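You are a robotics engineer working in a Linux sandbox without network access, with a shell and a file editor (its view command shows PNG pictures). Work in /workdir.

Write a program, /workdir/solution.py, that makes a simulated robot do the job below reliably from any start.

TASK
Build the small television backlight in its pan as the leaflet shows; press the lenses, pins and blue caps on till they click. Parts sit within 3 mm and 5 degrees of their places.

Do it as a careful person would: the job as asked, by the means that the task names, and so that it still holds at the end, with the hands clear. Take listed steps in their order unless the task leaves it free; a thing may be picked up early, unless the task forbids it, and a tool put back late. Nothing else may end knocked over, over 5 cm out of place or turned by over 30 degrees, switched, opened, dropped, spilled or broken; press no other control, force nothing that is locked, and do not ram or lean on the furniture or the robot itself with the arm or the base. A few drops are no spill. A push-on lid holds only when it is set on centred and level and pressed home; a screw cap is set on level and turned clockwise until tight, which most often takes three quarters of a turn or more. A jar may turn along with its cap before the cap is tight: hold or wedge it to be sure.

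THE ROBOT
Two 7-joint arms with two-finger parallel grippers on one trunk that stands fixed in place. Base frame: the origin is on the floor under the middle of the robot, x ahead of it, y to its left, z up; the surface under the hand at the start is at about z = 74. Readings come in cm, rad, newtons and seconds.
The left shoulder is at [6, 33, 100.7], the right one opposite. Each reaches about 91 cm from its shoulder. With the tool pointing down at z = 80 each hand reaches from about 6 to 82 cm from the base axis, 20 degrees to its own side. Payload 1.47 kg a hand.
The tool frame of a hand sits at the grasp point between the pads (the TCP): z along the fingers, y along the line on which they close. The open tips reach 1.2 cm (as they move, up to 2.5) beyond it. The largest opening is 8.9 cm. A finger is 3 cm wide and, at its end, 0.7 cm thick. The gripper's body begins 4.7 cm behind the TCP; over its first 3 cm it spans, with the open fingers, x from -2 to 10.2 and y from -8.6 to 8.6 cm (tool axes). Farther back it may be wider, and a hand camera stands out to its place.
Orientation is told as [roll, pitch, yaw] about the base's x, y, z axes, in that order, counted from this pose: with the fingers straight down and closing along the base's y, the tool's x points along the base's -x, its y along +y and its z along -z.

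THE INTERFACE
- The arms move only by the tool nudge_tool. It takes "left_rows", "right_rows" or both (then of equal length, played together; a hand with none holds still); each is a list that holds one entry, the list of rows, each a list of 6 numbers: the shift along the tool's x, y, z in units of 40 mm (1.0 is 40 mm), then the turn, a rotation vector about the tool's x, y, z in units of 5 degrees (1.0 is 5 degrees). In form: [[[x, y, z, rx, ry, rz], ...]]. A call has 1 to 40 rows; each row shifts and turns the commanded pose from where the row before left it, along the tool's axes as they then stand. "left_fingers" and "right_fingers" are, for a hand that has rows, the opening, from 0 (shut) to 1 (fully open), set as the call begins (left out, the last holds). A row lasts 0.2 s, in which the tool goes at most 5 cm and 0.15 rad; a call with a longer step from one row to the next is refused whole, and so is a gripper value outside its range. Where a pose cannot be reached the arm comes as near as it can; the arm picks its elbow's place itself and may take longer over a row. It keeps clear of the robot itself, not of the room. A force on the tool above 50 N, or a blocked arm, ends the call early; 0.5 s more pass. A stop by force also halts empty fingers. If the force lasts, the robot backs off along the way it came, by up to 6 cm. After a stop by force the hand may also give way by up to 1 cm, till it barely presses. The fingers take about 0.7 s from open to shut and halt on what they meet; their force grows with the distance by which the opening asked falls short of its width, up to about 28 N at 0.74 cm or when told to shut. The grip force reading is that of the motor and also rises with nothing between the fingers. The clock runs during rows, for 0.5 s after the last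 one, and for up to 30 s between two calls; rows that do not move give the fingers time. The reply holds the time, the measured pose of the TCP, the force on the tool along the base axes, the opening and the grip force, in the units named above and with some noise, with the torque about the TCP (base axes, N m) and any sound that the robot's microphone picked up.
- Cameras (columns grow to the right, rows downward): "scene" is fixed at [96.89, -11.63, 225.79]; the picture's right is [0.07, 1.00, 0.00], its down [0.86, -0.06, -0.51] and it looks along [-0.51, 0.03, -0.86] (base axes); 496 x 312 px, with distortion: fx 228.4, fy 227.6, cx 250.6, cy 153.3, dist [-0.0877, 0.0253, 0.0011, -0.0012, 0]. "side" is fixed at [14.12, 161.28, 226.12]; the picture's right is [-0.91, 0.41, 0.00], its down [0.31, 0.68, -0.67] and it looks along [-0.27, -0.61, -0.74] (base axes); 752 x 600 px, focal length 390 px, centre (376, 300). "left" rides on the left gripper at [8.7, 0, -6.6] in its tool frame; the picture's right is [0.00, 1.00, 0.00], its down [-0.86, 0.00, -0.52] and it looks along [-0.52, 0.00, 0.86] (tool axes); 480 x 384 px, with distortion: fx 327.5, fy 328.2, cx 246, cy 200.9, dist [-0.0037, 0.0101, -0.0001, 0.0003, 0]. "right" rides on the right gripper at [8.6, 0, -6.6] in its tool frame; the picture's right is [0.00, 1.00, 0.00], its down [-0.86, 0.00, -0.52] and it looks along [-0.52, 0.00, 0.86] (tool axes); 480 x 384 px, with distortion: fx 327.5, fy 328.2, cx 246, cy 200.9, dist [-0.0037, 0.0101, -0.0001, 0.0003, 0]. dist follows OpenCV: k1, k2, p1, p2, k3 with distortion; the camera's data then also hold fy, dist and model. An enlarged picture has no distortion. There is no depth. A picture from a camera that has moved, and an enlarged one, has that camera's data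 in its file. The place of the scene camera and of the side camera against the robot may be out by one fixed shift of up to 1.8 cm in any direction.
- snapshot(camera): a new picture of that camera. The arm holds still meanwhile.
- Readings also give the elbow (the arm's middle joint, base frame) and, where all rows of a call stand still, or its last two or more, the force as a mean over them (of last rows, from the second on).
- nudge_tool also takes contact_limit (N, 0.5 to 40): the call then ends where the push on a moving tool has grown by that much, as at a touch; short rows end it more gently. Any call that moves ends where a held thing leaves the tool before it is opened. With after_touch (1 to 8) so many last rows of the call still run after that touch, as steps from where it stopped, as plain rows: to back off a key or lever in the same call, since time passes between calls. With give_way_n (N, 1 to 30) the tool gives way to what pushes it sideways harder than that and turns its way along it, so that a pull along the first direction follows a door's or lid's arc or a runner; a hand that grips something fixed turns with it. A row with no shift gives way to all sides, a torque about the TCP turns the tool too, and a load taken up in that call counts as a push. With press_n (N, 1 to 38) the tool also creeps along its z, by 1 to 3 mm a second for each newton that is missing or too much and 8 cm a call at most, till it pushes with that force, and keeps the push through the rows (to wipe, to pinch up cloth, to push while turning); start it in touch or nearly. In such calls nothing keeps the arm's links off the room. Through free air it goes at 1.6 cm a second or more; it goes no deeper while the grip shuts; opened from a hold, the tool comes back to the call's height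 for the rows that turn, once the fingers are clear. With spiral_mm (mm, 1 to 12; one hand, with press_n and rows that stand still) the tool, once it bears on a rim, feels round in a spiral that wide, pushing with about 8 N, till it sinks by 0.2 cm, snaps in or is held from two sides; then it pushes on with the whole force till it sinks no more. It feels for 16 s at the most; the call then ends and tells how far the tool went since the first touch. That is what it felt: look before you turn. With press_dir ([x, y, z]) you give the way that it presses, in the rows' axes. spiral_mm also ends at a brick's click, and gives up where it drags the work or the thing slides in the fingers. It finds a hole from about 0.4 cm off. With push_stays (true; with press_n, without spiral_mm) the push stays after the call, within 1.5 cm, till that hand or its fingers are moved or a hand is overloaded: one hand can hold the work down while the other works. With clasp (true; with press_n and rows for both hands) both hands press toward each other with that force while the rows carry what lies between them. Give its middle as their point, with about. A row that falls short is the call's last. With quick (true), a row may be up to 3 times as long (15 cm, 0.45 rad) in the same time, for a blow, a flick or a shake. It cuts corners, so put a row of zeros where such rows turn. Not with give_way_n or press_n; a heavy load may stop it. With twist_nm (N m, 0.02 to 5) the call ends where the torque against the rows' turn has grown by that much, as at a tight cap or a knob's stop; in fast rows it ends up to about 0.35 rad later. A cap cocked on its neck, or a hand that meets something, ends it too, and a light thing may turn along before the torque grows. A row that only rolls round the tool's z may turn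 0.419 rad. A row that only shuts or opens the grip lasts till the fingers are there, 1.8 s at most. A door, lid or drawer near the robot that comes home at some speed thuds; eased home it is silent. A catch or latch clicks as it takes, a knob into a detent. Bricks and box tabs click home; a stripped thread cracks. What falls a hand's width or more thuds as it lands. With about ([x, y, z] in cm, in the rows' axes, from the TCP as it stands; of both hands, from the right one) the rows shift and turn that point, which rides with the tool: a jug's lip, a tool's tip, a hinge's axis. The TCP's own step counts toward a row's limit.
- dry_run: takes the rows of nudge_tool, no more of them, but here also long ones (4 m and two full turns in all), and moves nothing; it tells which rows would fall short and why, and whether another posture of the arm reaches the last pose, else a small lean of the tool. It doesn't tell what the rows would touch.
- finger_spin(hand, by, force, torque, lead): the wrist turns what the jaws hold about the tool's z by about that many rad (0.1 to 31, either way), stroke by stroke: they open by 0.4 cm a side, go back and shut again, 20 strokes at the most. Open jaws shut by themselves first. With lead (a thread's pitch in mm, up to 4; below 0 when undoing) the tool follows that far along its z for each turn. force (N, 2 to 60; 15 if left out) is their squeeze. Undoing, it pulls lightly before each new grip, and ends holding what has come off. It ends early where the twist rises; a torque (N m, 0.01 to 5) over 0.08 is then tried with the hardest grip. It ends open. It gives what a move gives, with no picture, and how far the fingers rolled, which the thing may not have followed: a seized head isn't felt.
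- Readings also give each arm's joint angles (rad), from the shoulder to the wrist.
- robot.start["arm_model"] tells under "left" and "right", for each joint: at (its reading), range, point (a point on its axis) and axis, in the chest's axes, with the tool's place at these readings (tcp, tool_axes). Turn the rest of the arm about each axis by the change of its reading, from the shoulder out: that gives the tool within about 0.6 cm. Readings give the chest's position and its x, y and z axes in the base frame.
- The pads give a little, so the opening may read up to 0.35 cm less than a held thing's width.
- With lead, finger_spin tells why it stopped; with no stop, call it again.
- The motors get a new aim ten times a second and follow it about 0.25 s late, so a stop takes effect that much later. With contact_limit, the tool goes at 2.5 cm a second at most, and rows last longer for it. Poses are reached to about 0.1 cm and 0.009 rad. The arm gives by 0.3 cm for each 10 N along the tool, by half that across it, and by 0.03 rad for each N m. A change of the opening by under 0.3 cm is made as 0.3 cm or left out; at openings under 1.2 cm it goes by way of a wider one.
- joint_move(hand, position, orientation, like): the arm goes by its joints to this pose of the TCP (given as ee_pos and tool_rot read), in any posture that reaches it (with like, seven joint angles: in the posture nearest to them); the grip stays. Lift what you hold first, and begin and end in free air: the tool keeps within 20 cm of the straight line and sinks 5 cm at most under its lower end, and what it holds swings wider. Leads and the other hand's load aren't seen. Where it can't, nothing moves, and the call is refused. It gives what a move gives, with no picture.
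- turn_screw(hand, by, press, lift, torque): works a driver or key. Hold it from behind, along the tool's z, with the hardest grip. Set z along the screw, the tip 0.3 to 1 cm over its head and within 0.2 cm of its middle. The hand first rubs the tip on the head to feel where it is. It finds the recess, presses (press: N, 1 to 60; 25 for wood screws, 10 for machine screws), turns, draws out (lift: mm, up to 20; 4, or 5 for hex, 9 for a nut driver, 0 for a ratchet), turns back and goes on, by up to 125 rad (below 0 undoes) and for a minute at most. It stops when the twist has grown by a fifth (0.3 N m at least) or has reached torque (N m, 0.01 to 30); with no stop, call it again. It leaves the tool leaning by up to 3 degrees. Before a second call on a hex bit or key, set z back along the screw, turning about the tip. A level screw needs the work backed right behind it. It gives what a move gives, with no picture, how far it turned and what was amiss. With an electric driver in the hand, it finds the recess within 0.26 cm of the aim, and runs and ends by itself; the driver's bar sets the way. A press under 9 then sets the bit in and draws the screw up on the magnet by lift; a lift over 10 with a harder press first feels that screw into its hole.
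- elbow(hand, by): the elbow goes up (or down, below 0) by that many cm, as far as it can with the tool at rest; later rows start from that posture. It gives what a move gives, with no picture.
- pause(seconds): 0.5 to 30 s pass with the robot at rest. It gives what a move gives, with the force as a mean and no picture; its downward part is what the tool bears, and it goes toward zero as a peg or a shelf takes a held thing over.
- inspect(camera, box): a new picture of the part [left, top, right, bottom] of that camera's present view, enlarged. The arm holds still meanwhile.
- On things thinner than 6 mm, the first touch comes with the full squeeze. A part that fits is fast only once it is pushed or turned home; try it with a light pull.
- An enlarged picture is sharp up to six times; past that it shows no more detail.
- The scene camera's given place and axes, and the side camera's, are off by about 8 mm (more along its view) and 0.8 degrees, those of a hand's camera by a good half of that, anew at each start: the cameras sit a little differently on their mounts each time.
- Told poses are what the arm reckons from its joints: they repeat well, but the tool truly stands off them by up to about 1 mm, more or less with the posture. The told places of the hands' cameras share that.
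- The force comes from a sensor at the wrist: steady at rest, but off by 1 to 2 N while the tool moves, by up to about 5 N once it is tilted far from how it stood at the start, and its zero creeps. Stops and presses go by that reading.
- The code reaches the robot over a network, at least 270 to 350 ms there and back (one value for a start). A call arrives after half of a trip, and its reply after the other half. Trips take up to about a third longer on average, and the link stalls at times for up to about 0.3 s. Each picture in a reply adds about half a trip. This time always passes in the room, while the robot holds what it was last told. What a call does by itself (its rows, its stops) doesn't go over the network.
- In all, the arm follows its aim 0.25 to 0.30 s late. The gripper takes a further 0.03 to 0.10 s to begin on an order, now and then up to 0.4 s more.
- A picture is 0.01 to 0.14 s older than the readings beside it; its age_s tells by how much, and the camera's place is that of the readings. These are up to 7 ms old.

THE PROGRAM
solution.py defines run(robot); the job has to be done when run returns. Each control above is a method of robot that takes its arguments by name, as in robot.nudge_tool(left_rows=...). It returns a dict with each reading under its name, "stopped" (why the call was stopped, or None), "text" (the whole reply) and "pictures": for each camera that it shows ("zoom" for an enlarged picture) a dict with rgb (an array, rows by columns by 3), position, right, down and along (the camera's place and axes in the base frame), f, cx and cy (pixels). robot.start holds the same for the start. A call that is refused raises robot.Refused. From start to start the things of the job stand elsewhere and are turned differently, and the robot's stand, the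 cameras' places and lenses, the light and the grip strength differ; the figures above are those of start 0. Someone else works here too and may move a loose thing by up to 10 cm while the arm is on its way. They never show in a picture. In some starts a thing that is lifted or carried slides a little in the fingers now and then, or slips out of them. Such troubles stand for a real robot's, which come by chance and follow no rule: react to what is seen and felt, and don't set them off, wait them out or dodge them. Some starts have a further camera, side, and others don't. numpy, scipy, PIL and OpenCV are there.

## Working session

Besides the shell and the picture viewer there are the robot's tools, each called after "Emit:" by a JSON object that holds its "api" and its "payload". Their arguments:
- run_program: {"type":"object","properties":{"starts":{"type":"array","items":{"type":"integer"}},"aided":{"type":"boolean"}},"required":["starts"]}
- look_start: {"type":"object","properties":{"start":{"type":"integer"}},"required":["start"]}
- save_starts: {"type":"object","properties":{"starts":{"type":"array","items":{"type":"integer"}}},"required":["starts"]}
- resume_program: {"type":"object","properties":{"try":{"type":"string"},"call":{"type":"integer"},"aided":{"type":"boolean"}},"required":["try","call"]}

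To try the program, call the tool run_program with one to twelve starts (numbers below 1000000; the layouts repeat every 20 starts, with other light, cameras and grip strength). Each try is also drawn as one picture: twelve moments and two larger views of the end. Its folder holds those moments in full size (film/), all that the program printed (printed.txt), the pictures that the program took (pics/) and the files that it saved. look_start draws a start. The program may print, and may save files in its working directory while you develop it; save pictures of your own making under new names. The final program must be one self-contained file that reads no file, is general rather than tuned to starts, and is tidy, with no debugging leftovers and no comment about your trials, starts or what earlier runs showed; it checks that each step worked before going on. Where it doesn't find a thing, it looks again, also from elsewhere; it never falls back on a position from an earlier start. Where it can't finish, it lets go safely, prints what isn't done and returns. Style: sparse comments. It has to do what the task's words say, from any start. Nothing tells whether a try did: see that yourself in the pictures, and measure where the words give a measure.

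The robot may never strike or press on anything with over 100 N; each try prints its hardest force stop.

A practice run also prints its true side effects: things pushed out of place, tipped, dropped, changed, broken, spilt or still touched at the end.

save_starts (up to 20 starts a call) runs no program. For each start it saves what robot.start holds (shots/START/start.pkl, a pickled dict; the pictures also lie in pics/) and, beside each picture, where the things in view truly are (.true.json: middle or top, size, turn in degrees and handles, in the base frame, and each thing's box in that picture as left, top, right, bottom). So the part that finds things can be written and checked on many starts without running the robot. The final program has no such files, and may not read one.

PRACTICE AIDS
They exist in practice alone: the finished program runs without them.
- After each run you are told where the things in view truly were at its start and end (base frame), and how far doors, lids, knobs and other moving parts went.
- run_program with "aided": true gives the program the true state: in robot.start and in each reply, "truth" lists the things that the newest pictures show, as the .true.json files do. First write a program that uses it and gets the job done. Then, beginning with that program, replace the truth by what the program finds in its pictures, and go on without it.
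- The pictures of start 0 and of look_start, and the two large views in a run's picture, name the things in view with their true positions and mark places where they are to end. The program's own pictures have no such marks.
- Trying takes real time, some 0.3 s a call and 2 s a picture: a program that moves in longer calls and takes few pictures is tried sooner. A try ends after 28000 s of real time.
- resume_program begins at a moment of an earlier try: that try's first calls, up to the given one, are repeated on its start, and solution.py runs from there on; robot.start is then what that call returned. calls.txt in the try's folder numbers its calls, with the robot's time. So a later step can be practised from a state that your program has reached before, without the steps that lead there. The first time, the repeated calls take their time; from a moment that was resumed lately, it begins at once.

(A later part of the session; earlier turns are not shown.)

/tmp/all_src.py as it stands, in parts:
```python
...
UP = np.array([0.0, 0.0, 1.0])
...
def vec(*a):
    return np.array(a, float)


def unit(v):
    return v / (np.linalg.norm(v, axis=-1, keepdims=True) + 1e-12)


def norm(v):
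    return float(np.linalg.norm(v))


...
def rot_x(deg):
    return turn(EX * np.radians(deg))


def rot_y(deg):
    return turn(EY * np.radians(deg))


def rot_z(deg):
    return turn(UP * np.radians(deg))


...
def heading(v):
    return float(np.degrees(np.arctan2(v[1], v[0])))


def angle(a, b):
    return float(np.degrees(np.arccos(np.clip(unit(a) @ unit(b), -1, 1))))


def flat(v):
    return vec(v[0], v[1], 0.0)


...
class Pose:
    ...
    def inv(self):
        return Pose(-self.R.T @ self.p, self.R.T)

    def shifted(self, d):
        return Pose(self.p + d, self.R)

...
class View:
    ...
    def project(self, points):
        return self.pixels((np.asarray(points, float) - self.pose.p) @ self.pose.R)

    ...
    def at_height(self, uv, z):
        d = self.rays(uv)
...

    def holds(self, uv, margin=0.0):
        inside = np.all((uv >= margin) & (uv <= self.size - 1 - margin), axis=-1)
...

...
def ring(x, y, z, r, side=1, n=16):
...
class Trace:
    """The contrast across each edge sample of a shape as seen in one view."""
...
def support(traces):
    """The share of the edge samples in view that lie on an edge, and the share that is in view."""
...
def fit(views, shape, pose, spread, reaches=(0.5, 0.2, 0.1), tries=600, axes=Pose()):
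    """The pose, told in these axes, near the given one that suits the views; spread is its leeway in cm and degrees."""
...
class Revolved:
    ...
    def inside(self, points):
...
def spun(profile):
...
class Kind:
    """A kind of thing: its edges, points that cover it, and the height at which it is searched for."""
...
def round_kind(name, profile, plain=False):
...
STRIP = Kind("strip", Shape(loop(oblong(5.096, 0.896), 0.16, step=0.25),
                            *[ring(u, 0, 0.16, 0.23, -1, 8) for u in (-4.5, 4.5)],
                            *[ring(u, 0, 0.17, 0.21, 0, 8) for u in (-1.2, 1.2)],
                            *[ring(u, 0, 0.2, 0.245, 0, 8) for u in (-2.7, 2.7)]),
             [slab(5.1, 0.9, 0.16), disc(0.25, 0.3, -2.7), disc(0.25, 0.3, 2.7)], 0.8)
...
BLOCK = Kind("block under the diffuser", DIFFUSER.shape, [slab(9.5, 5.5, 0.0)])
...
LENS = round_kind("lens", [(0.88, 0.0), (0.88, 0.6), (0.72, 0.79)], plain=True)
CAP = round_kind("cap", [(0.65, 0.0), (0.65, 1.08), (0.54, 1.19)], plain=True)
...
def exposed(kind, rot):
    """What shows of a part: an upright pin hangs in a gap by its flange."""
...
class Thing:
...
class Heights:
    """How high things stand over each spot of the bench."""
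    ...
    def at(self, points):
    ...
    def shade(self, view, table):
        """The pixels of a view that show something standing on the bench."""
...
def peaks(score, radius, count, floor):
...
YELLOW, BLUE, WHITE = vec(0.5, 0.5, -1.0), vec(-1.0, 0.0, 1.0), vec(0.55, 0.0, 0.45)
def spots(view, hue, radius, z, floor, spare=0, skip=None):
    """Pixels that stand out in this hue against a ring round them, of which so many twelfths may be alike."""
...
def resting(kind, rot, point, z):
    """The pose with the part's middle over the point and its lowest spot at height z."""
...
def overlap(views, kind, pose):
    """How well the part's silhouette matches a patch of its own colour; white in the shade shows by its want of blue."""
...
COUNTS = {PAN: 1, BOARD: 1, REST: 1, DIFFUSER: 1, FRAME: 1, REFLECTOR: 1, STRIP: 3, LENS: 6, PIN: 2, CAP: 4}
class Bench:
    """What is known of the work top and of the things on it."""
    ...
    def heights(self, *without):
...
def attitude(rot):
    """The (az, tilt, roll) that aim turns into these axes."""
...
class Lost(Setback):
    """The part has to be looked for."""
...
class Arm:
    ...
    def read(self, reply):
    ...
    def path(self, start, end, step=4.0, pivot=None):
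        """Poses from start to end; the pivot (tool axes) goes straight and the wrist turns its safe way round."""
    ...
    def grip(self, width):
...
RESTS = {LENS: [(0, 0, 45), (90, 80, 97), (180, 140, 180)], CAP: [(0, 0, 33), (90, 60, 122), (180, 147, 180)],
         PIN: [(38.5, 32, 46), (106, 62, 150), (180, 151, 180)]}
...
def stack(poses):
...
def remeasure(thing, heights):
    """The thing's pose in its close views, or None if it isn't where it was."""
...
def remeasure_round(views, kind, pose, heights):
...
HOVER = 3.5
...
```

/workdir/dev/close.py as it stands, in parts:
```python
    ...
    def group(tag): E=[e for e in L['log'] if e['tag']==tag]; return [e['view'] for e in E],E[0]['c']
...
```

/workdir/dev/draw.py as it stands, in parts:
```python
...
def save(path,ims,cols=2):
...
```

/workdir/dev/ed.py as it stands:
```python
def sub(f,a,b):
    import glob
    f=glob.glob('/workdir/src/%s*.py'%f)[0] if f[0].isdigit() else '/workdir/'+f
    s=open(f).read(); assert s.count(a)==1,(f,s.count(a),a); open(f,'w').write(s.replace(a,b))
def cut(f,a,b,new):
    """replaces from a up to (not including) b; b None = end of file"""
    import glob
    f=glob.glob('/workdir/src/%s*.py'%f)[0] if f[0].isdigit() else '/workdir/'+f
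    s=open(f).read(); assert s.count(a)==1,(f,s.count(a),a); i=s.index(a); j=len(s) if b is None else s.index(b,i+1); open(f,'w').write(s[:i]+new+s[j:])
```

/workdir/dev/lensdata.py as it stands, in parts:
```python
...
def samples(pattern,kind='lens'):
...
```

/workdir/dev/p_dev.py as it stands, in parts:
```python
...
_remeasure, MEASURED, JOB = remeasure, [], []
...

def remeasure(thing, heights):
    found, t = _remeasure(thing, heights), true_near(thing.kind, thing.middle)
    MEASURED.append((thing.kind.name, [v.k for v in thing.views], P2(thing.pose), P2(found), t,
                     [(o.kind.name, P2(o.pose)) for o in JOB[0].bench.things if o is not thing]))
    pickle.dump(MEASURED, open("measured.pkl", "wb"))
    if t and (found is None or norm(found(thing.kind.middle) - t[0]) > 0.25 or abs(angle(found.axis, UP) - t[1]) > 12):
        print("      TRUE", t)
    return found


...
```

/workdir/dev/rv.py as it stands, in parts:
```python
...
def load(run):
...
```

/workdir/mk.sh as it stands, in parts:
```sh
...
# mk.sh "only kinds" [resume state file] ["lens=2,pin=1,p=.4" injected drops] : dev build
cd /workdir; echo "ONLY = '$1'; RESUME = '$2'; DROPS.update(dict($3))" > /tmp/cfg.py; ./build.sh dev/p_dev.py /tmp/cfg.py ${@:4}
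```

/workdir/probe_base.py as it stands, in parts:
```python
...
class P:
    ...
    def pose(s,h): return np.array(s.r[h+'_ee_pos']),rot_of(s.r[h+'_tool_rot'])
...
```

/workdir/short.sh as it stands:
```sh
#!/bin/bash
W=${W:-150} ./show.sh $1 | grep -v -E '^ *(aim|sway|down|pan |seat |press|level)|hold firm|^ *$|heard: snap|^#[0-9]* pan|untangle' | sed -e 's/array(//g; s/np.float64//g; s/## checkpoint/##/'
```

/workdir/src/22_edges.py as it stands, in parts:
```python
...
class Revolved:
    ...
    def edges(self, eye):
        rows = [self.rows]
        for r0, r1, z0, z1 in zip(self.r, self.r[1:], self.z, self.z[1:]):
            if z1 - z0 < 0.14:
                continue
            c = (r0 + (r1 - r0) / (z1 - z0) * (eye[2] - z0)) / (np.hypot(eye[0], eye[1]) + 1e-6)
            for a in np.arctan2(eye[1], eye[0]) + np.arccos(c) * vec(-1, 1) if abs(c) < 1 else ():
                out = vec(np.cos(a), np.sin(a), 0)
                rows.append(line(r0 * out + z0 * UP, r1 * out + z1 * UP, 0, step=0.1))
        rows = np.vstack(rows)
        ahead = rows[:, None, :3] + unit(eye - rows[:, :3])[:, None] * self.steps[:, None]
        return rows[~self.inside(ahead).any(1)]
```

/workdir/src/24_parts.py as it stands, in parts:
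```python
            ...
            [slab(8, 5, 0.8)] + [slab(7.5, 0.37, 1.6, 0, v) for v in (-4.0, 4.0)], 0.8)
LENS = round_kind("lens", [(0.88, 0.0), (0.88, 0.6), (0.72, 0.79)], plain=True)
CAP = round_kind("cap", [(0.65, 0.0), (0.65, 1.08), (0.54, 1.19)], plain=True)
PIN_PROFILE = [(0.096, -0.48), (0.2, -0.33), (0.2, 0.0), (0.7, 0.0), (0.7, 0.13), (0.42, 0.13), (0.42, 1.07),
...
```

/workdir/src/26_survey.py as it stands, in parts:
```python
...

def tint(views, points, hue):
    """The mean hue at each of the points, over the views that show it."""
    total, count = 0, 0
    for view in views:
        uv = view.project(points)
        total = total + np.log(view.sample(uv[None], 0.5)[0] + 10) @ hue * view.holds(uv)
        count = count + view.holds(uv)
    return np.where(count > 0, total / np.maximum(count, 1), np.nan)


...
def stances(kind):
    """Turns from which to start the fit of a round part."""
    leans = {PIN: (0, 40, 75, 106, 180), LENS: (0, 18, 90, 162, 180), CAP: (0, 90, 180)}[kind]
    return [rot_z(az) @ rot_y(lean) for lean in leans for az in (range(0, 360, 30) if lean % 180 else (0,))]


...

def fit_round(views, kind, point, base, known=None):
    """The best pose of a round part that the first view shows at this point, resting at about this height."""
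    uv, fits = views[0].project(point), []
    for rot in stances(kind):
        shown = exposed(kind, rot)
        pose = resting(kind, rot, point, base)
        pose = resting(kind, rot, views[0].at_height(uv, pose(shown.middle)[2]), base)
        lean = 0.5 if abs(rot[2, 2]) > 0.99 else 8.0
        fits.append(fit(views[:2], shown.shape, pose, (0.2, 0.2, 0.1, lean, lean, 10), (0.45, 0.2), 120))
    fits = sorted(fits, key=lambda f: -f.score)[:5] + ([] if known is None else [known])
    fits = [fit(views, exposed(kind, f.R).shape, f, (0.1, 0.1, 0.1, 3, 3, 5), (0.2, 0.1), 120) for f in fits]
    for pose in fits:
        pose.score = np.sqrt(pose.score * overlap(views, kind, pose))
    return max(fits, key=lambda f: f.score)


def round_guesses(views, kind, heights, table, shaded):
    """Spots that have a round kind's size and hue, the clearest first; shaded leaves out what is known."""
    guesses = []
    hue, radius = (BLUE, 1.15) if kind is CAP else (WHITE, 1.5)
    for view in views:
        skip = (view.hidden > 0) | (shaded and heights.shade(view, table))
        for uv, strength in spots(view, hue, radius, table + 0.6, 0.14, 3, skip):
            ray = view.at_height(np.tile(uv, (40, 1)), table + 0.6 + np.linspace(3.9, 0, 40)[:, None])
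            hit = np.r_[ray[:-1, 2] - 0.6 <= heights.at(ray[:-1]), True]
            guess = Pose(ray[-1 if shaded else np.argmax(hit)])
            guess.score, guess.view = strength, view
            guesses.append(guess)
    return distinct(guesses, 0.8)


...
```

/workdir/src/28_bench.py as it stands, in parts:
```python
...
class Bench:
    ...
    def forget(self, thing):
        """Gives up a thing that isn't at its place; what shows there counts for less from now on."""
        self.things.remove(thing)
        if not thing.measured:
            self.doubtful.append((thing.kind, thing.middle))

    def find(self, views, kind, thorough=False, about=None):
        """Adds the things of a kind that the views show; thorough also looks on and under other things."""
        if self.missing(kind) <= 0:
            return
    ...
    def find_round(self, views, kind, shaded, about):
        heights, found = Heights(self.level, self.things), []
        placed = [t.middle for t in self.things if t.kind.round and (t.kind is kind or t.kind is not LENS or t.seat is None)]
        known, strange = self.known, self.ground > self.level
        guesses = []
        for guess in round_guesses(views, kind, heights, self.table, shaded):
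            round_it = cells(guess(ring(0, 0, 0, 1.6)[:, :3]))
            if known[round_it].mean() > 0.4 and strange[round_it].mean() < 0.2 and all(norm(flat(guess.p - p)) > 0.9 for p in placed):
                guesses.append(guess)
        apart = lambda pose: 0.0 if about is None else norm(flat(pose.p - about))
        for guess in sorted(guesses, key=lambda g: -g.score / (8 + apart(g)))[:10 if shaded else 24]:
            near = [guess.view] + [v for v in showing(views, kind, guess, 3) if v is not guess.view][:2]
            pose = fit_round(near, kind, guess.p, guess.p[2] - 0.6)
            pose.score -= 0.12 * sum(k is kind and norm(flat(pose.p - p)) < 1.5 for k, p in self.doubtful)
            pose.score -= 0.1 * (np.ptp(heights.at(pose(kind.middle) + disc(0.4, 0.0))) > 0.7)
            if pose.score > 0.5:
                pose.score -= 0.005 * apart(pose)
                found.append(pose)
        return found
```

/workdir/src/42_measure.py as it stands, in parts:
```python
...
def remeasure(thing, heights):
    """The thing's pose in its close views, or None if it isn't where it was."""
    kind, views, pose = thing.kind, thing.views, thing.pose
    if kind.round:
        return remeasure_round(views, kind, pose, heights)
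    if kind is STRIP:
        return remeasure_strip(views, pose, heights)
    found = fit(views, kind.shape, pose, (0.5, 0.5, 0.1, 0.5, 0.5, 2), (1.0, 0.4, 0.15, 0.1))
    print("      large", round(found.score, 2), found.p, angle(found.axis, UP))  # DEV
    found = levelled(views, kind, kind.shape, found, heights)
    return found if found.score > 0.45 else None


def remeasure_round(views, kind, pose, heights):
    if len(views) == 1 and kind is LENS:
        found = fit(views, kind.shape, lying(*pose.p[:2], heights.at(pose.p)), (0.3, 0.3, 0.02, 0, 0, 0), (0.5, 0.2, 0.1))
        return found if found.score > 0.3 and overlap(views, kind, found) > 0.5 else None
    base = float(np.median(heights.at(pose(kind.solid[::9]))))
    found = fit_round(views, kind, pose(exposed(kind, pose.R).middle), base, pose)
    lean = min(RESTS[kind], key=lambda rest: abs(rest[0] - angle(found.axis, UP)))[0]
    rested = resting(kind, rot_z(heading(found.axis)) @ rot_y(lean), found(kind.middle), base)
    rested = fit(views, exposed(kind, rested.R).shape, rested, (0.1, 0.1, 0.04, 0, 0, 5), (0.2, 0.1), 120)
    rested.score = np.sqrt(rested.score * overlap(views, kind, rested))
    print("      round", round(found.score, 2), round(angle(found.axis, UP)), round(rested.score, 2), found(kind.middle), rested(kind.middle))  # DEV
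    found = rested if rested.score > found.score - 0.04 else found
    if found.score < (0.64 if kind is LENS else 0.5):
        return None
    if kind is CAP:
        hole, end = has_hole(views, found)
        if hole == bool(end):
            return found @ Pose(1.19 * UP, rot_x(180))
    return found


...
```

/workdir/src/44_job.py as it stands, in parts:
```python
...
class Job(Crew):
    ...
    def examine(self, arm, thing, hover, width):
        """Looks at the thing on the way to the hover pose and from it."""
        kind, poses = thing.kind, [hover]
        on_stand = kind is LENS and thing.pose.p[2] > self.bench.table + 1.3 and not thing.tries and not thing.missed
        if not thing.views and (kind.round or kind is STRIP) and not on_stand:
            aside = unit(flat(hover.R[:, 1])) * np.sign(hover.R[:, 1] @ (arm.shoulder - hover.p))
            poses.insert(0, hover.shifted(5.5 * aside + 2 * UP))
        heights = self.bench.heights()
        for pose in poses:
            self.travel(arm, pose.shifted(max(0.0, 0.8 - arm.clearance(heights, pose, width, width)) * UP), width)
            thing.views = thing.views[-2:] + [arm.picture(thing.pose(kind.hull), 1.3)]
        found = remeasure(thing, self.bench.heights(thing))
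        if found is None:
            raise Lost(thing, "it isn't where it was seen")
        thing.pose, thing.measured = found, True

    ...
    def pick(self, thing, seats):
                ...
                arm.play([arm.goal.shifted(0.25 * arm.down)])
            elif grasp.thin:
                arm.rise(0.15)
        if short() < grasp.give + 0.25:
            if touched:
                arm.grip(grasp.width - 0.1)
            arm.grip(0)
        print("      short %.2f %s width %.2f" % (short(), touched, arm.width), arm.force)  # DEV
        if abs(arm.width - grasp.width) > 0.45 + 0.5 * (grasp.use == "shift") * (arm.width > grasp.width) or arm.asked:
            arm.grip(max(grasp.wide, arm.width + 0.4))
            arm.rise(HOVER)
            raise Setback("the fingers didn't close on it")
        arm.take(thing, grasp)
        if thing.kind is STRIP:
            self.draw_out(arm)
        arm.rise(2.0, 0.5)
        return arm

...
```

View /workdir/out/m.png

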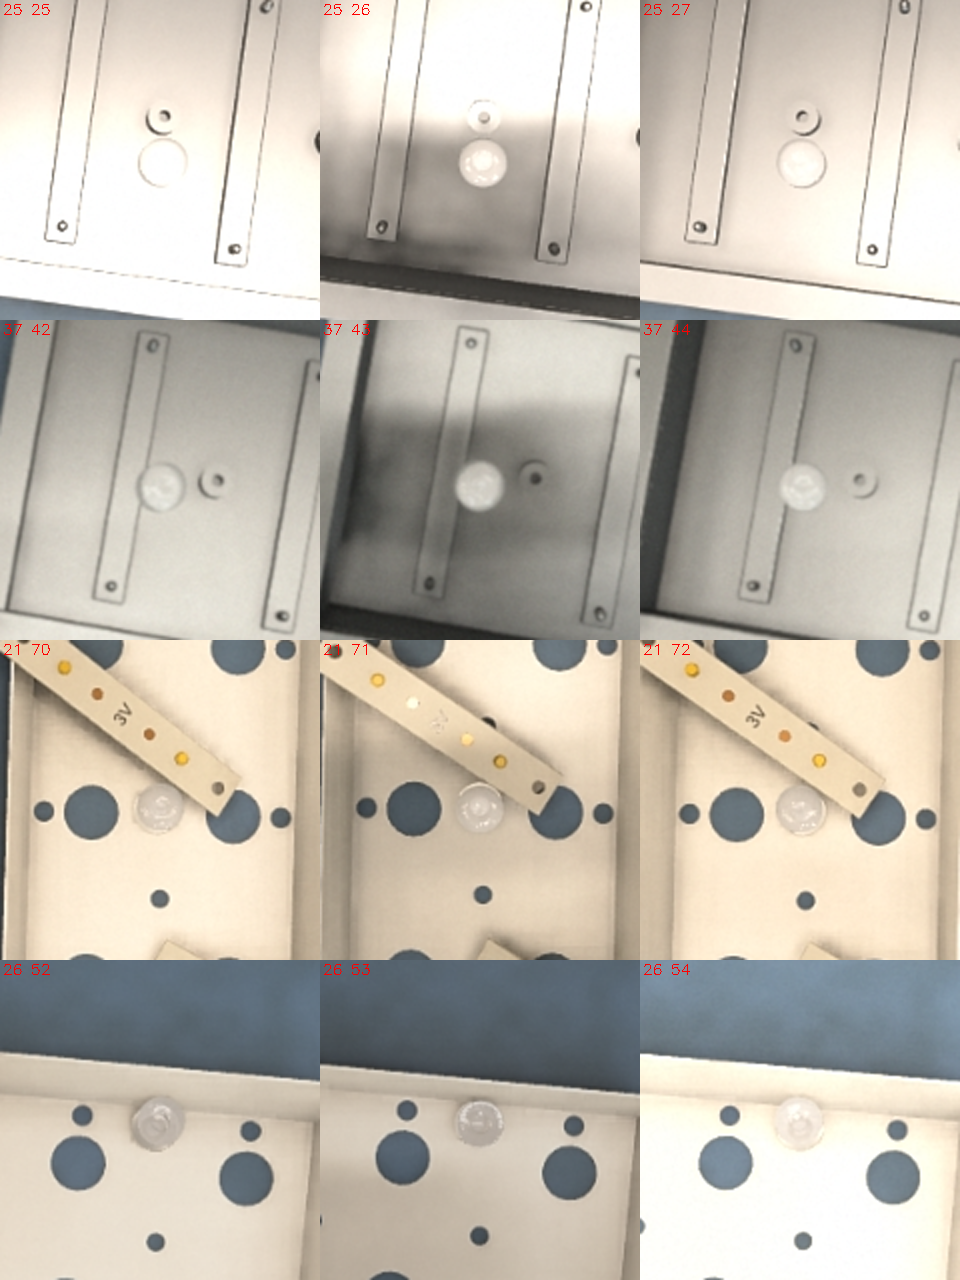

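```bash
cd /workdir/dev && cat > t_disc.py <<'E'
from lensdata import *
import re
def events(pattern='024*'):
    out=[]
    for d in sorted(glob.glob('/workdir/runs/'+pattern)):
        V=load(d.split('/')[-1]); txt=open(d+'/printed.txt').read()
        for m in re.finditer(r'dropped \[(.*?)\].*\(\[(.*?)\], (\d+)',txt):
            ks=[int(k) for k in re.findall(r'\(pic (\d+)',txt[:m.start()])][-3:]
            about=np.array(m.group(1).split(),float); p=np.array(m.group(2).split(','),float)
            if norm(flat(p-about))<13: out.append((d[-2:],V,ks,p,int(m.group(3))))
    return out
def discs(view, radius, z, floor=0.3):
    r = radius * view.f[0] / norm(view.at_height(view.c, z) - view.pose.p)
    grey = cv2.GaussianBlur(np.log(view.rgb.astype(np.float32) + 30) @ np.float32([0.4, 0.3, 0.3]), (0, 0), 0.7)
    slope = np.stack([cv2.Sobel(grey, cv2.CV_32F, *d) for d in ((1, 0), (0, 1))], -1)
    size = np.linalg.norm(slope, axis=-1, keepdims=True)
    slope /= np.hypot(size, NZ * np.median(size) + EPS)
    pad, (h, w), score = int(1.2 * r) + 1, grey.shape, 0
    for a in np.arange(24) * np.pi / 12:
        way = np.float32([np.cos(a), np.sin(a)])
        across = np.pad((slope @ way) ** PW, pad)
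        score = score + np.max([across[i:i + h, j:j + w] for j, i in [np.round(pad + k * r * way).astype(int) for k in (0.93, 1.0, 1.07)]], axis=0) / 24
    return [(vec(j, i), float(score[i, j])) for i, j in peaks(score, int(0.6 * r), 60, floor) if view.holds(vec(j, i), 2)]
if __name__=='__main__':
  E=events()
  for NZ,EPS,PW in ((2,.02,8),(1.5,.01,12)):
    print(NZ,EPS,PW)
    for run,V,ks,p,tilt in E:
        row=[]
        for k in ks:
            v=V[k]; uv=v.project(p); D=discs(v,.9,75.0,.2)
            hit=[i for i,(q,s) in enumerate(D) if norm(q-uv)<5]
            row.append('%2d %.2f (5th %.2f)'%(hit[0],D[hit[0]][1],D[min(4,len(D)-1)][1]) if hit else ' - ' if v.holds(uv) else 'out')
        print(run,p,tilt,row)
E
python3 t_disc.py
```

```text
2 0.02 8
21 [53.3 -5.7 74.4] 180 [' 0 0.95 (5th 0.54)', ' 0 0.96 (5th 0.46)', ' 0 0.95 (5th 0.36)']
21 [ 65.7 -10.5  75.1] 144 [' 4 0.47 (5th 0.47)', ' 0 0.89 (5th 0.40)', ' 1 0.41 (5th 0.38)']
21 [ 44.4 -12.4  74.9] 90 [' 5 0.48 (5th 0.52)', ' 5 0.52 (5th 0.57)', ' 1 0.47 (5th 0.35)']
21 [49.8 -9.4 74.9] 90 [' 5 0.55 (5th 0.56)', ' - ', ' - ']
21 [69.2 13.3 74.5] 0 [' 8 0.49 (5th 0.75)', '16 0.37 (5th 0.75)', '10 0.44 (5th 0.77)']
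25 [70.6 -8.9 74.8] 0 [' 9 0.40 (5th 0.48)', ' 0 0.91 (5th 0.45)', ' 0 0.59 (5th 0.44)']
25 [75.5 -8.7 74.8] 0 [' 3 0.60 (5th 0.45)', ' 0 0.93 (5th 0.45)', ' 1 0.59 (5th 0.46)']
25 [ 65.6 -26.8  74.4] 0 ['out', 'out', ' 0 0.93 (5th 0.50)']
25 [ 56.6 -43.3  74.4] 180 [' 0 0.96 (5th 0.43)', ' 0 0.98 (5th 0.46)', ' 0 0.96 (5th 0.45)']
26 [ 51.7 -38.8  74.9] 77 ['13 0.39 (5th 0.43)', ' 0 0.93 (5th 0.43)', ' 9 0.41 (5th 0.42)']
26 [77.2  0.1 74.5] 180 [' 7 0.63 (5th 0.97)', ' 6 0.69 (5th 0.97)', ' - ']
26 [ 60.8 -45.8  74.9] 90 [' 1 0.49 (5th 0.43)', ' 6 0.45 (5th 0.48)', ' - ']
26 [ 47.8 -11.2  74.9] 90 [' 4 0.49 (5th 0.49)', ' 9 0.43 (5th 0.55)', ' 4 0.40 (5th 0.40)']
26 [77.2  0.1 74.5] 180 [' 6 0.64 (5th 0.97)', ' 5 0.70 (5th 0.96)', ' - ']
26 [ 55.1 -39.9  74.4] 180 [' 0 0.96 (5th 0.43)', ' 0 0.97 (5th 0.43)', ' 0 0.96 (5th 0.43)']
26 [69.8  3.7 74.5] 5 [' - ', ' 6 0.68 (5th 0.97)', ' 6 0.61 (5th 0.94)']
32 [ 70.  -23.2  74.4] 0 [' 0 0.96 (5th 0.45)', ' 0 0.98 (5th 0.46)', ' 0 0.96 (5th 0.42)']
32 [ 54.5 -31.1  74.9] 90 [' - ', ' 1 0.56 (5th 0.42)', ' 4 0.41 (5th 0.41)']
37 [ 61.2 -32.7  74.4] 180 [' 0 0.95 (5th 0.39)', ' 0 0.97 (5th 0.39)', ' 0 0.95 (5th 0.46)']
37 [ 68.9 -11.3  75. ] 12 [' 2 0.48 (5th 0.46)', ' 0 0.92 (5th 0.42)', ' 1 0.54 (5th 0.43)']
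37 [ 56.4 -40.9  74.8] 40 [' 0 0.93 (5th 0.42)', ' 0 0.94 (5th 0.45)', ' 0 0.95 (5th 0.42)']
37 [ 52.5 -34.   74.4] 180 [' 0 0.96 (5th 0.45)', ' 0 0.95 (5th 0.41)', ' 0 0.96 (5th 0.46)']
37 [ 58.7 -11.9  74.4] 0 [' 0 0.91 (5th 0.59)', ' 0 0.91 (5th 0.44)', ' 0 0.91 (5th 0.39)']
1.5 0.01 12
21 [53.3 -5.7 74.4] 180 [' 0 0.95 (5th 0.53)', ' 0 0.97 (5th 0.45)', ' 0 0.96 (5th 0.34)']
21 [ 65.7 -10.5  75.1] 144 [' 3 0.48 (5th 0.47)', ' 0 0.89 (5th 0.38)', ' 1 0.42 (5th 0.35)']
21 [ 44.4 -12.4  74.9] 90 [' 5 0.46 (5th 0.52)', ' 5 0.49 (5th 0.56)', ' 1 0.44 (5th 0.32)']
21 [49.8 -9.4 74.9] 90 [' 5 0.55 (5th 0.57)', ' - ', ' - ']
21 [69.2 13.3 74.5] 0 [' 8 0.49 (5th 0.70)', '10 0.38 (5th 0.73)', ' 8 0.46 (5th 0.77)']
25 [70.6 -8.9 74.8] 0 [' 5 0.43 (5th 0.45)', ' 0 0.93 (5th 0.41)', ' 0 0.63 (5th 0.39)']
25 [75.5 -8.7 74.8] 0 [' 2 0.65 (5th 0.41)', ' 0 0.94 (5th 0.41)', ' 1 0.63 (5th 0.41)']
25 [ 65.6 -26.8  74.4] 0 ['out', 'out', ' 0 0.94 (5th 0.48)']
25 [ 56.6 -43.3  74.4] 180 [' 0 0.96 (5th 0.38)', ' 0 0.98 (5th 0.42)', ' 0 0.96 (5th 0.41)']
26 [ 51.7 -38.8  74.9] 77 [' 5 0.39 (5th 0.39)', ' 0 0.91 (5th 0.40)', ' 3 0.40 (5th 0.39)']
26 [77.2  0.1 74.5] 180 [' 7 0.62 (5th 0.97)', ' 6 0.70 (5th 0.97)', ' - ']
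26 [ 60.8 -45.8  74.9] 90 [' 1 0.45 (5th 0.39)', ' - ', '18 0.35 (5th 0.44)']
26 [ 47.8 -11.2  74.9] 90 [' 4 0.47 (5th 0.47)', ' 8 0.41 (5th 0.55)', ' 3 0.37 (5th 0.37)']
26 [77.2  0.1 74.5] 180 [' 6 0.64 (5th 0.97)', ' 5 0.71 (5th 0.96)', '27 0.29 (5th 0.95)']
26 [ 55.1 -39.9  74.4] 180 [' 0 0.96 (5th 0.40)', ' 0 0.98 (5th 0.41)', ' 0 0.97 (5th 0.39)']
26 [69.8  3.7 74.5] 5 [' - ', ' 6 0.69 (5th 0.97)', ' 6 0.62 (5th 0.94)']
32 [ 70.  -23.2  74.4] 0 [' 0 0.96 (5th 0.41)', ' 0 0.98 (5th 0.41)', ' 0 0.96 (5th 0.41)']
32 [ 54.5 -31.1  74.9] 90 [' 1 0.38 (5th 0.36)', ' 1 0.56 (5th 0.39)', ' 1 0.39 (5th 0.37)']
37 [ 61.2 -32.7  74.4] 180 [' 0 0.96 (5th 0.36)', ' 0 0.98 (5th 0.37)', ' 0 0.96 (5th 0.42)']
37 [ 68.9 -11.3  75. ] 12 [' 2 0.51 (5th 0.43)', ' 0 0.93 (5th 0.38)', ' 1 0.57 (5th 0.39)']
37 [ 56.4 -40.9  74.8] 40 [' 0 0.93 (5th 0.37)', ' 1 0.94 (5th 0.41)', ' 0 0.95 (5th 0.37)']
37 [ 52.5 -34.   74.4] 180 [' 0 0.96 (5th 0.42)', ' 0 0.95 (5th 0.38)', ' 0 0.96 (5th 0.43)']
37 [ 58.7 -11.9  74.4] 0 [' 0 0.93 (5th 0.60)', ' 0 0.93 (5th 0.44)', ' 0 0.92 (5th 0.36)']
```

```bash
cd /workdir/dev && cat > t_rings.py <<'E'
from lensdata import *
S=samples('024*')
rs,zs=np.arange(.1,1.0,.02),np.arange(-.1,.95,.025)
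ims=[]
for tilt,lo,hi in ((0,74,74.6),(180,74,74.6),(90,74.8,75),(0,75.7,76)):
  for side in (1,-1):
    acc=np.zeros((len(zs),len(rs))); n=0
    for s in [s for s in S if s['t'][1]==tilt and lo<s['t'][0][2]<hi and s['found']][:8]:
        views=[s['V'][k] for k in s['ks'][-2:]]
        if tilt==90:
            fs=[fit(views,LENS.shape,s['found']@q,(.05,.05,.05,1,1,2),(.2,.1)) for q in (Pose(),Pose(.79*UP,rot_x(180)))]
            pose=max(fs,key=lambda f:f.score)
        else:
            pose=resting(LENS,rot_y(tilt),s['found'](LENS.middle),74.0 if lo<75 else 75.4)
            pose=fit(views,LENS.shape,pose,(.1,.1,.05,0,0,0),(.2,.1))
        for v in views:
            g=cv2.GaussianBlur(np.log(v.rgb.astype(np.float32).mean(2)+20),(0,0),1.2); gx,gy=cv2.Sobel(g,5,1,0),cv2.Sobel(g,5,0,1)
            a=np.arange(48)*np.pi/24; R,Z,A=np.meshgrid(rs,zs,a)
            P=np.stack([R*np.cos(A),R*np.sin(A),Z],-1); uv=v.project(pose(P)).astype(np.float32)
            t=unit(np.roll(uv,-1,2)-np.roll(uv,1,2)); nrm=np.stack([t[...,1],-t[...,0]],-1)
            nrm*=np.sign(np.sum(nrm*(uv-uv.mean(2,keepdims=True)),-1,keepdims=True))
            f=lambda im:cv2.remap(im,uv.reshape(len(zs),-1,2),None,1).reshape(uv.shape[:-1])
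            d=-side*(f(gx)*nrm[...,0]+f(gy)*nrm[...,1]); d=np.maximum(d,0); acc+=np.mean(d*d/(d*d+.06**2),2); n+=1
    acc/=n
    print(tilt,lo,'bright inside' if side>0 else 'dark inside',n,[(round(rs[j],2),round(zs[i],2),round(acc[i,j],2)) for i,j in peaks(acc,3,5,.25)])
E
python3 t_rings.py | sed -e 's/np.float64//g'
```

```text
0 74 bright inside 10 [((0.88), (0.62), (0.86)), ((0.38), (0.05), (0.64)), ((0.9), (0.07), (0.57)), ((0.28), (0.22), (0.49)), ((0.4), (0.4), (0.35))]
0 74 dark inside 10 [((0.3), (0.05), (0.37))]
180 74 bright inside 12 [((0.88), (-0.0), (0.99)), ((0.88), (0.6), (0.88)), ((0.28), (0.85), (0.82)), ((0.26), (0.12), (0.68)), ((0.46), (0.6), (0.29))]
180 74 dark inside 12 [((0.48), (0.85), (0.8)), ((0.32), (0.1), (0.71)), ((0.22), (0.35), (0.3)), ((0.9), (0.85), (0.27)), ((0.94), (0.67), (0.27))]
90 74.8 bright inside 12 [((0.26), (0.05), (0.64)), ((0.9), (0.6), (0.63)), ((0.9), (0.02), (0.6)), ((0.8), (0.72), (0.54)), ((0.9), (0.42), (0.47))]
90 74.8 dark inside 12 [((0.12), (0.15), (0.48)), ((0.3), (0.2), (0.4)), ((0.94), (-0.03), (0.35)), ((0.84), (0.02), (0.32)), ((0.18), (0.75), (0.29))]
0 75.7 bright inside 16 [((0.88), (0.6), (0.97)), ((0.88), (-0.0), (0.96)), ((0.38), (0.02), (0.9)), ((0.3), (0.25), (0.8)), ((0.76), (0.85), (0.63))]
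0 75.7 dark inside 16 [((0.58), (-0.0), (0.74)), ((0.1), (0.92), (0.52)), ((0.3), (0.05), (0.48)), ((0.42), (0.35), (0.46)), ((0.18), (0.8), (0.37))]
```

```bash
cd /workdir && cat > /tmp/e3.py <<'E'
import sys; sys.path.insert(0,'/workdir/dev')
from ed import *
sub('22','''        return rows[~self.inside(ahead).any(1)]
''','''        return rows[~self.inside(ahead).any(1)]


class Clear(Revolved):
    """A round part that shows rings (radius, height, side) through itself: some from above, others from below."""

    def __init__(self, profile, above, below):
        super().__init__(profile, True)
        self.above, self.below = [np.vstack([ring(0, 0, z, r, side, 32) for r, z, side in rings]) for rings in (above, below)]

    def edges(self, eye):
        rise = unit(eye)[2]
        return np.vstack([super().edges(eye)] + [self.above] * (rise > 0.4) + [self.below] * (rise < -0.4))
''')
sub('24','''LENS = round_kind("lens", [(0.88, 0.0), (0.88, 0.6), (0.72, 0.79)], plain=True)
''','''LENS_PROFILE = [(0.88, 0.0), (0.88, 0.6), (0.72, 0.79)]
LENS = Kind("lens", Clear(LENS_PROFILE, [(0.88, 0.6, 0), (0.88, 0.0, 0), (0.38, 0.03, 1), (0.29, 0.23, 1)],
                          [(0.88, 0.6, 0), (0.88, 0.0, 0), (0.48, 0.85, 1), (0.32, 0.1, 1)]), [spun(LENS_PROFILE)], 0.4)
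''')
sub('22','[self.above] * (rise > 0.4) + [self.below] * (rise < -0.4))','[rings for rings, way in ((self.above, 1), (self.below, -1)) if way * rise > 0.4])')
sub('26','LENS: (0, 18, 90, 162, 180)','LENS: (0, 25, 55, 90, 125, 155, 180)')
E
python3 /tmp/e3.py; cd dev; cat > t_lens.py <<'E'
from lensdata import *
import time
G=remeasure.__globals__
KINDS={k.name:k for k in list(COUNTS)+[BLOCK]}
def heights_of(s):
    b=Bench(74.0); return Heights(b.level,[Thing(KINDS[n],Pose(*p)) for n,p in s['others']])
if __name__=='__main__':
  kind=sys.argv[2] if len(sys.argv)>2 else 'lens'
  S=samples(sys.argv[1],kind); S=[s for s in S if not(s['t'][1]==0 and 75.7<s['t'][0][2]<75.9 and kind=='lens')]+[s for s in S if s['t'][1]==0 and 75.7<s['t'][0][2]<75.9 and kind=='lens'][::6]
  G['print']=lambda *a,**k:None
  for s in S:
    th=Thing(KINDS[kind],s['p0']); th.views=[s['V'][k] for k in s['ks']]; t0=time.time()
    f=remeasure(th,heights_of(s))
    if f is None: print(s['run'][-2:],s['ks'],s['t'],'NONE'); continue
    e=f(th.kind.middle)-s['t'][0]; a=round(angle(f.axis,UP)); tr=[Trace(v,v.pose.inv()@f,exposed(th.kind,f.R).shape,.12) for v in th.views]
    print(s['run'][-2:],s['ks'],s['t'][0][2],s['t'][1],'->',a,e.round(2),'sup %.2f ov %.2f'%(support(tr)[0],overlap(th.views,th.kind,f)),'BAD'*(abs(a-s['t'][1])>12 or norm(e)>.4),'%.0fs'%(time.time()-t0))
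E
python3 t_lens.py '024*'
```

```text
21 [65, 66] 74.9 90 -> 90 [-0.24  0.1  -0.09] sup 0.68 ov 0.97  1s
21 [67, 68] 74.4 0 -> 0 [-0.17 -0.08  0.05] sup 0.76 ov 0.95  1s
21 [74, 75] 74.4 180 -> 180 [-0.15  0.16  0.07] sup 0.87 ov 0.97  1s
21 [77] 75.1 144 -> 0 [-0.18 -0.44 -0.42] sup 0.31 ov 0.58 BAD 0s
21 [77, 78] ([65.7, -10.5, 75.1], 144, 169.0) NONE
21 [79, 80] 74.9 90 -> 90 [ 0.06 -0.13 -0.02] sup 0.62 ov 0.79  1s
25 [66, 67] 74.4 0 -> 0 [ 0.04 -0.03  0.02] sup 0.71 ov 0.96  1s
25 [72, 73] 74.4 180 -> 180 [ 0.04 -0.07  0.07] sup 0.83 ov 0.98  1s
25 [77, 78] ([75.5, -8.7, 74.8], 0, -113.0) NONE
26 [60, 61] 75.6 38 -> 142 [-0.07 -0.1  -0.23] sup 0.60 ov 0.95 BAD 1s
26 [60, 61, 62] 75.6 38 -> 38 [-0.06  0.05 -0.01] sup 0.56 ov 0.91  1s
26 [61, 62, 63] 75.6 38 -> 39 [-0.04  0.05  0.03] sup 0.60 ov 0.94  1s
26 [62, 63, 64] 75.6 38 -> 40 [-0.03  0.06  0.02] sup 0.54 ov 0.82  1s
26 [69, 70] 74.9 90 -> 90 [ 0.07  0.19 -0.07] sup 0.85 ov 0.96  1s
26 [73, 74] 74.9 90 -> 90 [0.04 0.14 0.01] sup 0.89 ov 0.96  1s
26 [81, 82] 74.9 77 -> 77 [-0.01  0.08  0.01] sup 0.62 ov 0.98  1s
26 [87, 88] 74.4 180 -> 180 [0.03 0.12 0.02] sup 0.81 ov 0.97  1s
26 [91, 92] 74.9 90 -> 90 [ 0.05  0.15 -0.  ] sup 0.85 ov 0.93  1s
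32 [64, 65] 74.9 90 -> 90 [-0.14 -0.08 -0.12] sup 0.84 ov 0.98  1s
32 [72, 73] 74.4 0 -> 0 [-0.07 -0.05 -0.01] sup 0.77 ov 0.90  1s
32 [72, 73, 74] ([70.0, -23.2, 74.4], 0, 171.0) NONE
37 [54, 55] ([49.3, -1.5, 75.2], 0, -108.0) NONE
37 [56, 57] 74.4 180 -> 180 [-0.17  0.03 -0.12] sup 0.75 ov 0.95  1s
37 [62, 63] 74.4 180 -> 180 [-0.12  0.05 -0.05] sup 0.81 ov 0.97  1s
37 [64, 65] 74.4 180 -> 180 [-0.12  0.11  0.06] sup 0.78 ov 0.98  1s
37 [70, 71] 74.4 0 -> 0 [-0.04 -0.05 -0.03] sup 0.78 ov 0.95  1s
37 [72, 73] 74.8 40 -> 40 [-0.14 -0.1  -0.16] sup 0.70 ov 0.99  1s
21 [29, 30] 75.8 0 -> 0 [-0.07 -0.1   0.04] sup 0.85 ov 0.94  1s
21 [56, 57] 75.8 0 -> 0 [-0.09  0.21 -0.14] sup 0.84 ov 0.97  1s
25 [33] 75.8 0 -> 0 [ 0.05 -0.08 -0.01] sup 0.89 ov 0.96  0s
26 [38, 39] 75.8 0 -> 0 [-0.03  0.19 -0.04] sup 0.82 ov 0.95  1s
32 [38, 39] 75.8 0 -> 0 [-0.02 -0.11  0.02] sup 0.84 ov 0.93  1s
37 [31] 75.8 0 -> 0 [-0.09 -0.09 -0.08] sup 0.82 ov 0.91  0s
```

```bash
cd /workdir && cat > /tmp/e4.py <<'E'
import sys; sys.path.insert(0,'/workdir/dev')
from ed import *
sub('42','''def remeasure_round(views, kind, pose, heights):
''','''def remeasure_round(views, kind, pose, heights):
    for view in views:
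        view.hidden |= heights.shade(view, pose(kind.middle)[2] + 0.45)
    shown = lambda view: np.mean(view.holds(view.project(pose(kind.solid[::9]))))
    views = [view for view in sorted(views[::-1], key=lambda v: -round(shown(v), 1)) if shown(view) > 0.4] or views
''')
E
python3 /tmp/e4.py; cd dev; cat > /tmp/t.py <<'E'
sys_path=__import__('sys').path.insert(0,'/workdir/dev')
from t_lens import *
S=[s for s in samples('024*') if (s['run'][-2:],s['ks']) in (('21',[77,78]),('25',[77,78]),('32',[72,73,74]),('37',[54,55]))]
ims=[]
for s in S:
    th=Thing(LENS,s['p0']); th.views=[s['V'][k] for k in s['ks']]
    f=remeasure(th,heights_of(s)); print(s['t'],s['p0'](LENS.middle))
    for v in th.views[-2:]:
        im=v.rgb.copy(); im[v.hidden>0]=im[v.hidden>0]//2+np.uint8([0,100,0]); ims.append(cv2.resize(im,None,fx=.6,fy=.6,interpolation=cv2.INTER_AREA))
save('/workdir/out/m.png',ims,4)
E
python3 /tmp/t.py
```

```text
      round 0.63 143 0.45 [ 65.601 -10.53   75.136] [ 65.604 -10.584  74.702]
([65.7, -10.5, 75.1], 144, 169.0) [ 65.508 -10.95   74.678]
([75.5, -8.7, 74.8], 0, -113.0) [75.392 -8.698 74.629]
([70.0, -23.2, 74.4], 0, 171.0) [ 69.934 -23.252  74.306]
      round 0.54 107 0.34 [49.461 -1.522 75.394] [49.485 -1.494 75.679]
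([49.3, -1.5, 75.2], 0, -108.0) [49.779 -1.737 76.231]
```

View /workdir/out/m.png

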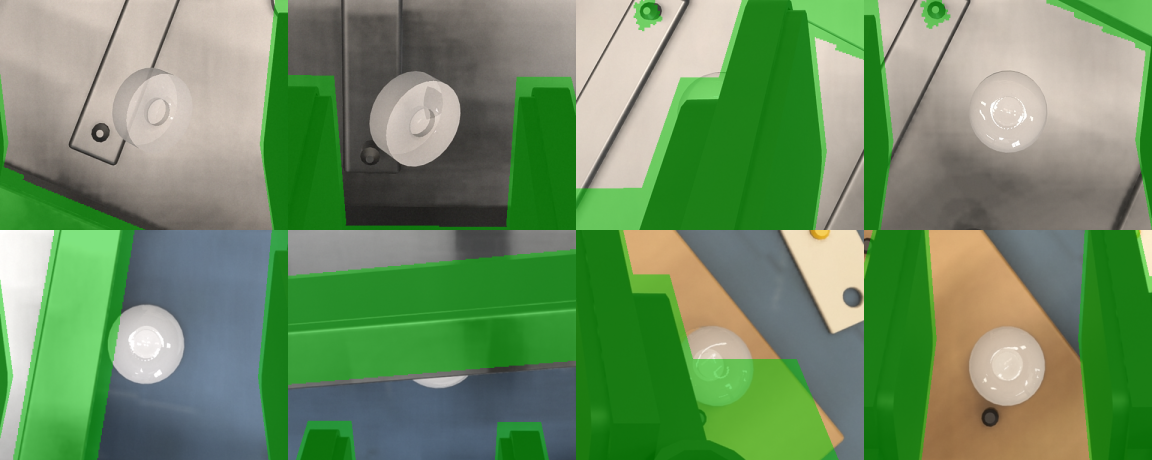

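```bash
cd /workdir && cat > /tmp/e5.py <<'E'
import sys; sys.path.insert(0,'/workdir/dev')
from ed import *
cut('42','def remeasure_round(','    if kind is CAP:\n        hole','''def remeasure_round(views, kind, pose, heights, doubt):
    middle = pose(exposed(kind, pose.R).middle)
    for view in views:
        view.hidden |= heights.shade(view, middle[2] + 0.45)
    shown = lambda view: np.mean(view.holds(view.project(pose(kind.solid[::9]))))
    views = [view for view in sorted(views[::-1], key=lambda v: -round(shown(v), 1)) if shown(view) > 0.4] or views
    found = None
    for shift in np.vstack([np.zeros(3), ring(0, 0, 0, 0.7, n=6)[:, :3]]):
        if found is None or found.score < 0.62:
            other = fit_round(views, kind, middle + shift, bearing_height(heights, kind, pose.shifted(shift)), pose)
            found = other if found is None or other.score > found.score else found
    lean = min(RESTS[kind], key=lambda rest: abs(rest[0] - angle(found.axis, UP)))[0]
    rested = resting(kind, rot_z(heading(found.axis)) @ rot_y(lean), found(kind.middle), bearing_height(heights, kind, found))
    rested = fit(views, exposed(kind, rested.R).shape, rested, (0.1, 0.1, 0.03, 0, 0, 5), (0.2, 0.1), 120)
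    rested.score = likeness(views, kind, rested)
    print("      round", round(found.score, 2), round(angle(found.axis, UP)), round(rested.score, 2), found(kind.middle), rested(kind.middle))  # DEV
    found = rested if rested.score > found.score - 0.04 else found
    if found.score < (0.56 if kind is LENS else 0.48) - doubt:
        return None
''')
sub('42','''def remeasure_round(''','''def bearing_height(heights, kind, pose):
    """The height of what a round part rests on."""
    points = pose(exposed(kind, pose.R).solid[::9])
    levels = np.percentile(heights.at(points), (25, 50, 75), method="nearest")
    return float(min(levels, key=lambda z: abs(z - points[:, 2].min())))


def remeasure_round(''')
sub('42','def remeasure(thing, heights):','def remeasure(thing, heights, doubt=0.0):')
sub('42','''    """The thing's pose in its close views, or None if it isn't where it was."""''','''    """The thing's pose in its close views, or None if it isn't where it was; doubt lets a poorer match pass."""''')
sub('42','remeasure_round(views, kind, pose, heights)\n','remeasure_round(views, kind, pose, heights, doubt)\n')
sub('dev/p_dev.py','def remeasure(thing, heights):\n    found, t = _remeasure(thing, heights),','def remeasure(thing, heights, *more):\n    found, t = _remeasure(thing, heights, *more),')
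sub('26','''        pose.score = np.sqrt(pose.score * overlap(views, kind, pose))
''','''        pose.score = likeness(views, kind, pose)
''')
sub('26','''def fit_round(''','''def likeness(views, kind, pose):
    """How sure a fit of a round part is; a clear lens on a white ground shows by its edges alone."""
    patch = overlap(views, kind, pose)
    return float(np.sqrt(pose.score * (max(patch, pose.score) if kind is LENS and pale(views, pose(kind.middle)) else patch)))


def pale(views, point):
    """Whether the spot is about as bright as the brightest round it, as a hole or the bench is not."""
    inside, outside = [tint(views, point + ring(0, 0, 0, r)[:, :3], WHITE) for r in (0.6, 1.25)]
    return np.nanmedian(np.r_[inside, -9]) > np.nanpercentile(np.r_[outside, -9], 70) - 0.3


def fit_round(''')
sub('26','''def tint(views''','''def circles(view, radius, z, floor):
    """Pixels round which an edge, however faint, runs at this radius."""
    r = radius * view.f[0] / norm(view.at_height(view.c, z) - view.pose.p)
    grey = cv2.GaussianBlur(np.log(view.rgb.astype(np.float32) + 30).mean(2), (0, 0), 0.7)
    slope = np.stack([cv2.Sobel(grey, cv2.CV_32F, *d) for d in ((1, 0), (0, 1))], -1)
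    size = np.linalg.norm(slope, axis=-1, keepdims=True)
    slope /= np.hypot(size, 1.5 * np.median(size) + 0.01)
    pad, (h, w), score = int(1.2 * r) + 1, grey.shape, 0
    for way in ring(0, 0, 0, 1, n=24)[:, :2].astype(np.float32):
        across = np.pad((slope @ way) ** 12, pad)
        corners = np.round(pad + r * np.outer((0.93, 1.0, 1.07), way)).astype(int)
        score = score + np.max([across[i:i + h, j:j + w] for j, i in corners], axis=0) / 24
    return [(vec(j, i), float(score[i, j])) for i, j in peaks(score, int(0.6 * r), 30, floor) if view.holds(vec(j, i), 2)]


def tint(views''')
sub('26','''        for uv, strength in spots(view, hue, radius, table + 0.6, 0.14, 3, skip):
''','''        found = spots(view, hue, radius, table + 0.6, 0.14, 3, skip)
        if kind is LENS and not shaded:
            found += [(uv, 2 * s - 0.5) for uv, s in circles(view, 0.9, table + 1.2, 0.38) if pale([view], view.at_height(uv, table + 1.2))]
        for uv, strength in found:
''')
sub('44','''        kind, poses = thing.kind, [hover]
        on_stand = kind is LENS and thing.pose.p[2] > self.bench.table + 1.3 and not thing.tries and not thing.missed
        if not thing.views and (kind.round or kind is STRIP) and not on_stand:
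            aside = unit(flat(hover.R[:, 1])) * np.sign(hover.R[:, 1] @ (arm.shoulder - hover.p))
            poses.insert(0, hover.shifted(5.5 * aside + 2 * UP))
''','''        kind, poses = thing.kind, [hover]
        if not thing.views and (kind.round or kind is STRIP):
            aside = unit(flat(hover.R[:, 1])) * np.sign(hover.R[:, 1] @ (arm.shoulder - hover.p))
            back = 0.12 * max(attitude(hover.R)[1] - 20, 0) * unit(flat(hover.R[:, 0]))
            poses.insert(0, hover.shifted(5.5 * aside + 2 * UP - back))
''')
sub('44','''        found = remeasure(thing, self.bench.heights(thing))
''','''        found = remeasure(thing, self.bench.heights(thing), 0.1 * (self.bench.failures(kind, thing.middle) == 1))
''')
sub('28','''        self.things.remove(thing)
        if not thing.measured:
            self.doubtful.append((thing.kind, thing.middle))
''','''        self.things.remove(thing)
        if not thing.measured:
            self.doubtful.append((thing.kind, thing.middle))

    def failures(self, kind, point):
        return sum(k is kind and norm(flat(point - p)) < 1.5 for k, p in self.doubtful)
''')
sub('28','''0.12 * sum(k is kind and norm(flat(pose.p - p)) < 1.5 for k, p in self.doubtful)''','0.1 * self.failures(kind, pose(kind.middle))')
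sub('44','''        if abs(arm.width - grasp.width) > 0.45 + 0.5 * (grasp.use == "shift") * (arm.width > grasp.width) or arm.asked:
            arm.grip(max(grasp.wide, arm.width + 0.4))
            arm.rise(HOVER)
''','''        if abs(arm.width - grasp.width) > 0.45 + 0.5 * (grasp.use == "shift") * (arm.width > grasp.width) or arm.asked:
            arm.grip(max(grasp.wide, arm.width + 0.4))
            arm.rise(HOVER)
            if thing.pose.score < 0.62 and thing.kind.round and len(thing.missed) > 1:
                thing.measured = False
                raise Lost(thing, "the fingers don't find it")
''')
E
python3 /tmp/e5.py; grep -n "score" src/42_measure.py | grep -v DEV; cd dev; python3 t_lens.py '024*' | grep -E "BAD|NONE|^21 .7|^25 .7|^37 .5|^32 .7"
```

```text
19:    return found if found.score > 0.45 else None
37:        if found is None or found.score < 0.62:
39:            found = other if found is None or other.score > found.score else found
43:    rested.score = likeness(views, kind, rested)
45:    found = rested if rested.score > found.score - 0.04 else found
46:    if found.score < (0.56 if kind is LENS else 0.48) - doubt:
61:    found = max(fits, key=lambda f: f.score + 0.1 * lit(views, f))
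64:    return found if found.score > (0.72, 0.5, 0.35)[lit(views, found)] else None
72:    best = max(fits, key=lambda f: f.score, default=pose)
74:    if best.score > pose.score - 0.08:
127:    return loose if loose.score > firm.score + 0.09 else view.tool.inv() @ level @ firm
147:    return found if found.score > 0.4 else seat
21 [74, 75] 74.4 180 -> 180 [-0.15  0.16  0.07] sup 0.87 ov 0.97  1s
21 [77] ([65.7, -10.5, 75.1], 144, 169.0) NONE
21 [77, 78] 75.1 144 -> 143 [-0.1  -0.03  0.04] sup 0.57 ov 0.68  1s
21 [79, 80] 74.9 90 -> 90 [ 0.06 -0.13 -0.02] sup 0.62 ov 0.82  1s
25 [72, 73] 74.4 180 -> 180 [ 0.04 -0.07  0.06] sup 0.83 ov 0.98  1s
25 [77, 78] 74.8 0 -> 0 [ 0.07 -0.01  0.06] sup 0.61 ov 0.24  1s
26 [60, 61] 75.6 38 -> 142 [-0.07 -0.1  -0.23] sup 0.60 ov 0.95 BAD 1s
32 [72, 73] 74.4 0 -> 0 [-0.07 -0.05 -0.01] sup 0.76 ov 0.96  1s
32 [72, 73, 74] 74.4 0 -> 0 [-0.07 -0.05 -0.02] sup 0.70 ov 0.80  1s
37 [54, 55] 75.2 0 -> 0 [-0.12  0.06  0.06] sup 0.63 ov 0.89  3s
37 [56, 57] 74.4 180 -> 180 [-0.17  0.03 -0.11] sup 0.75 ov 0.95  1s
```

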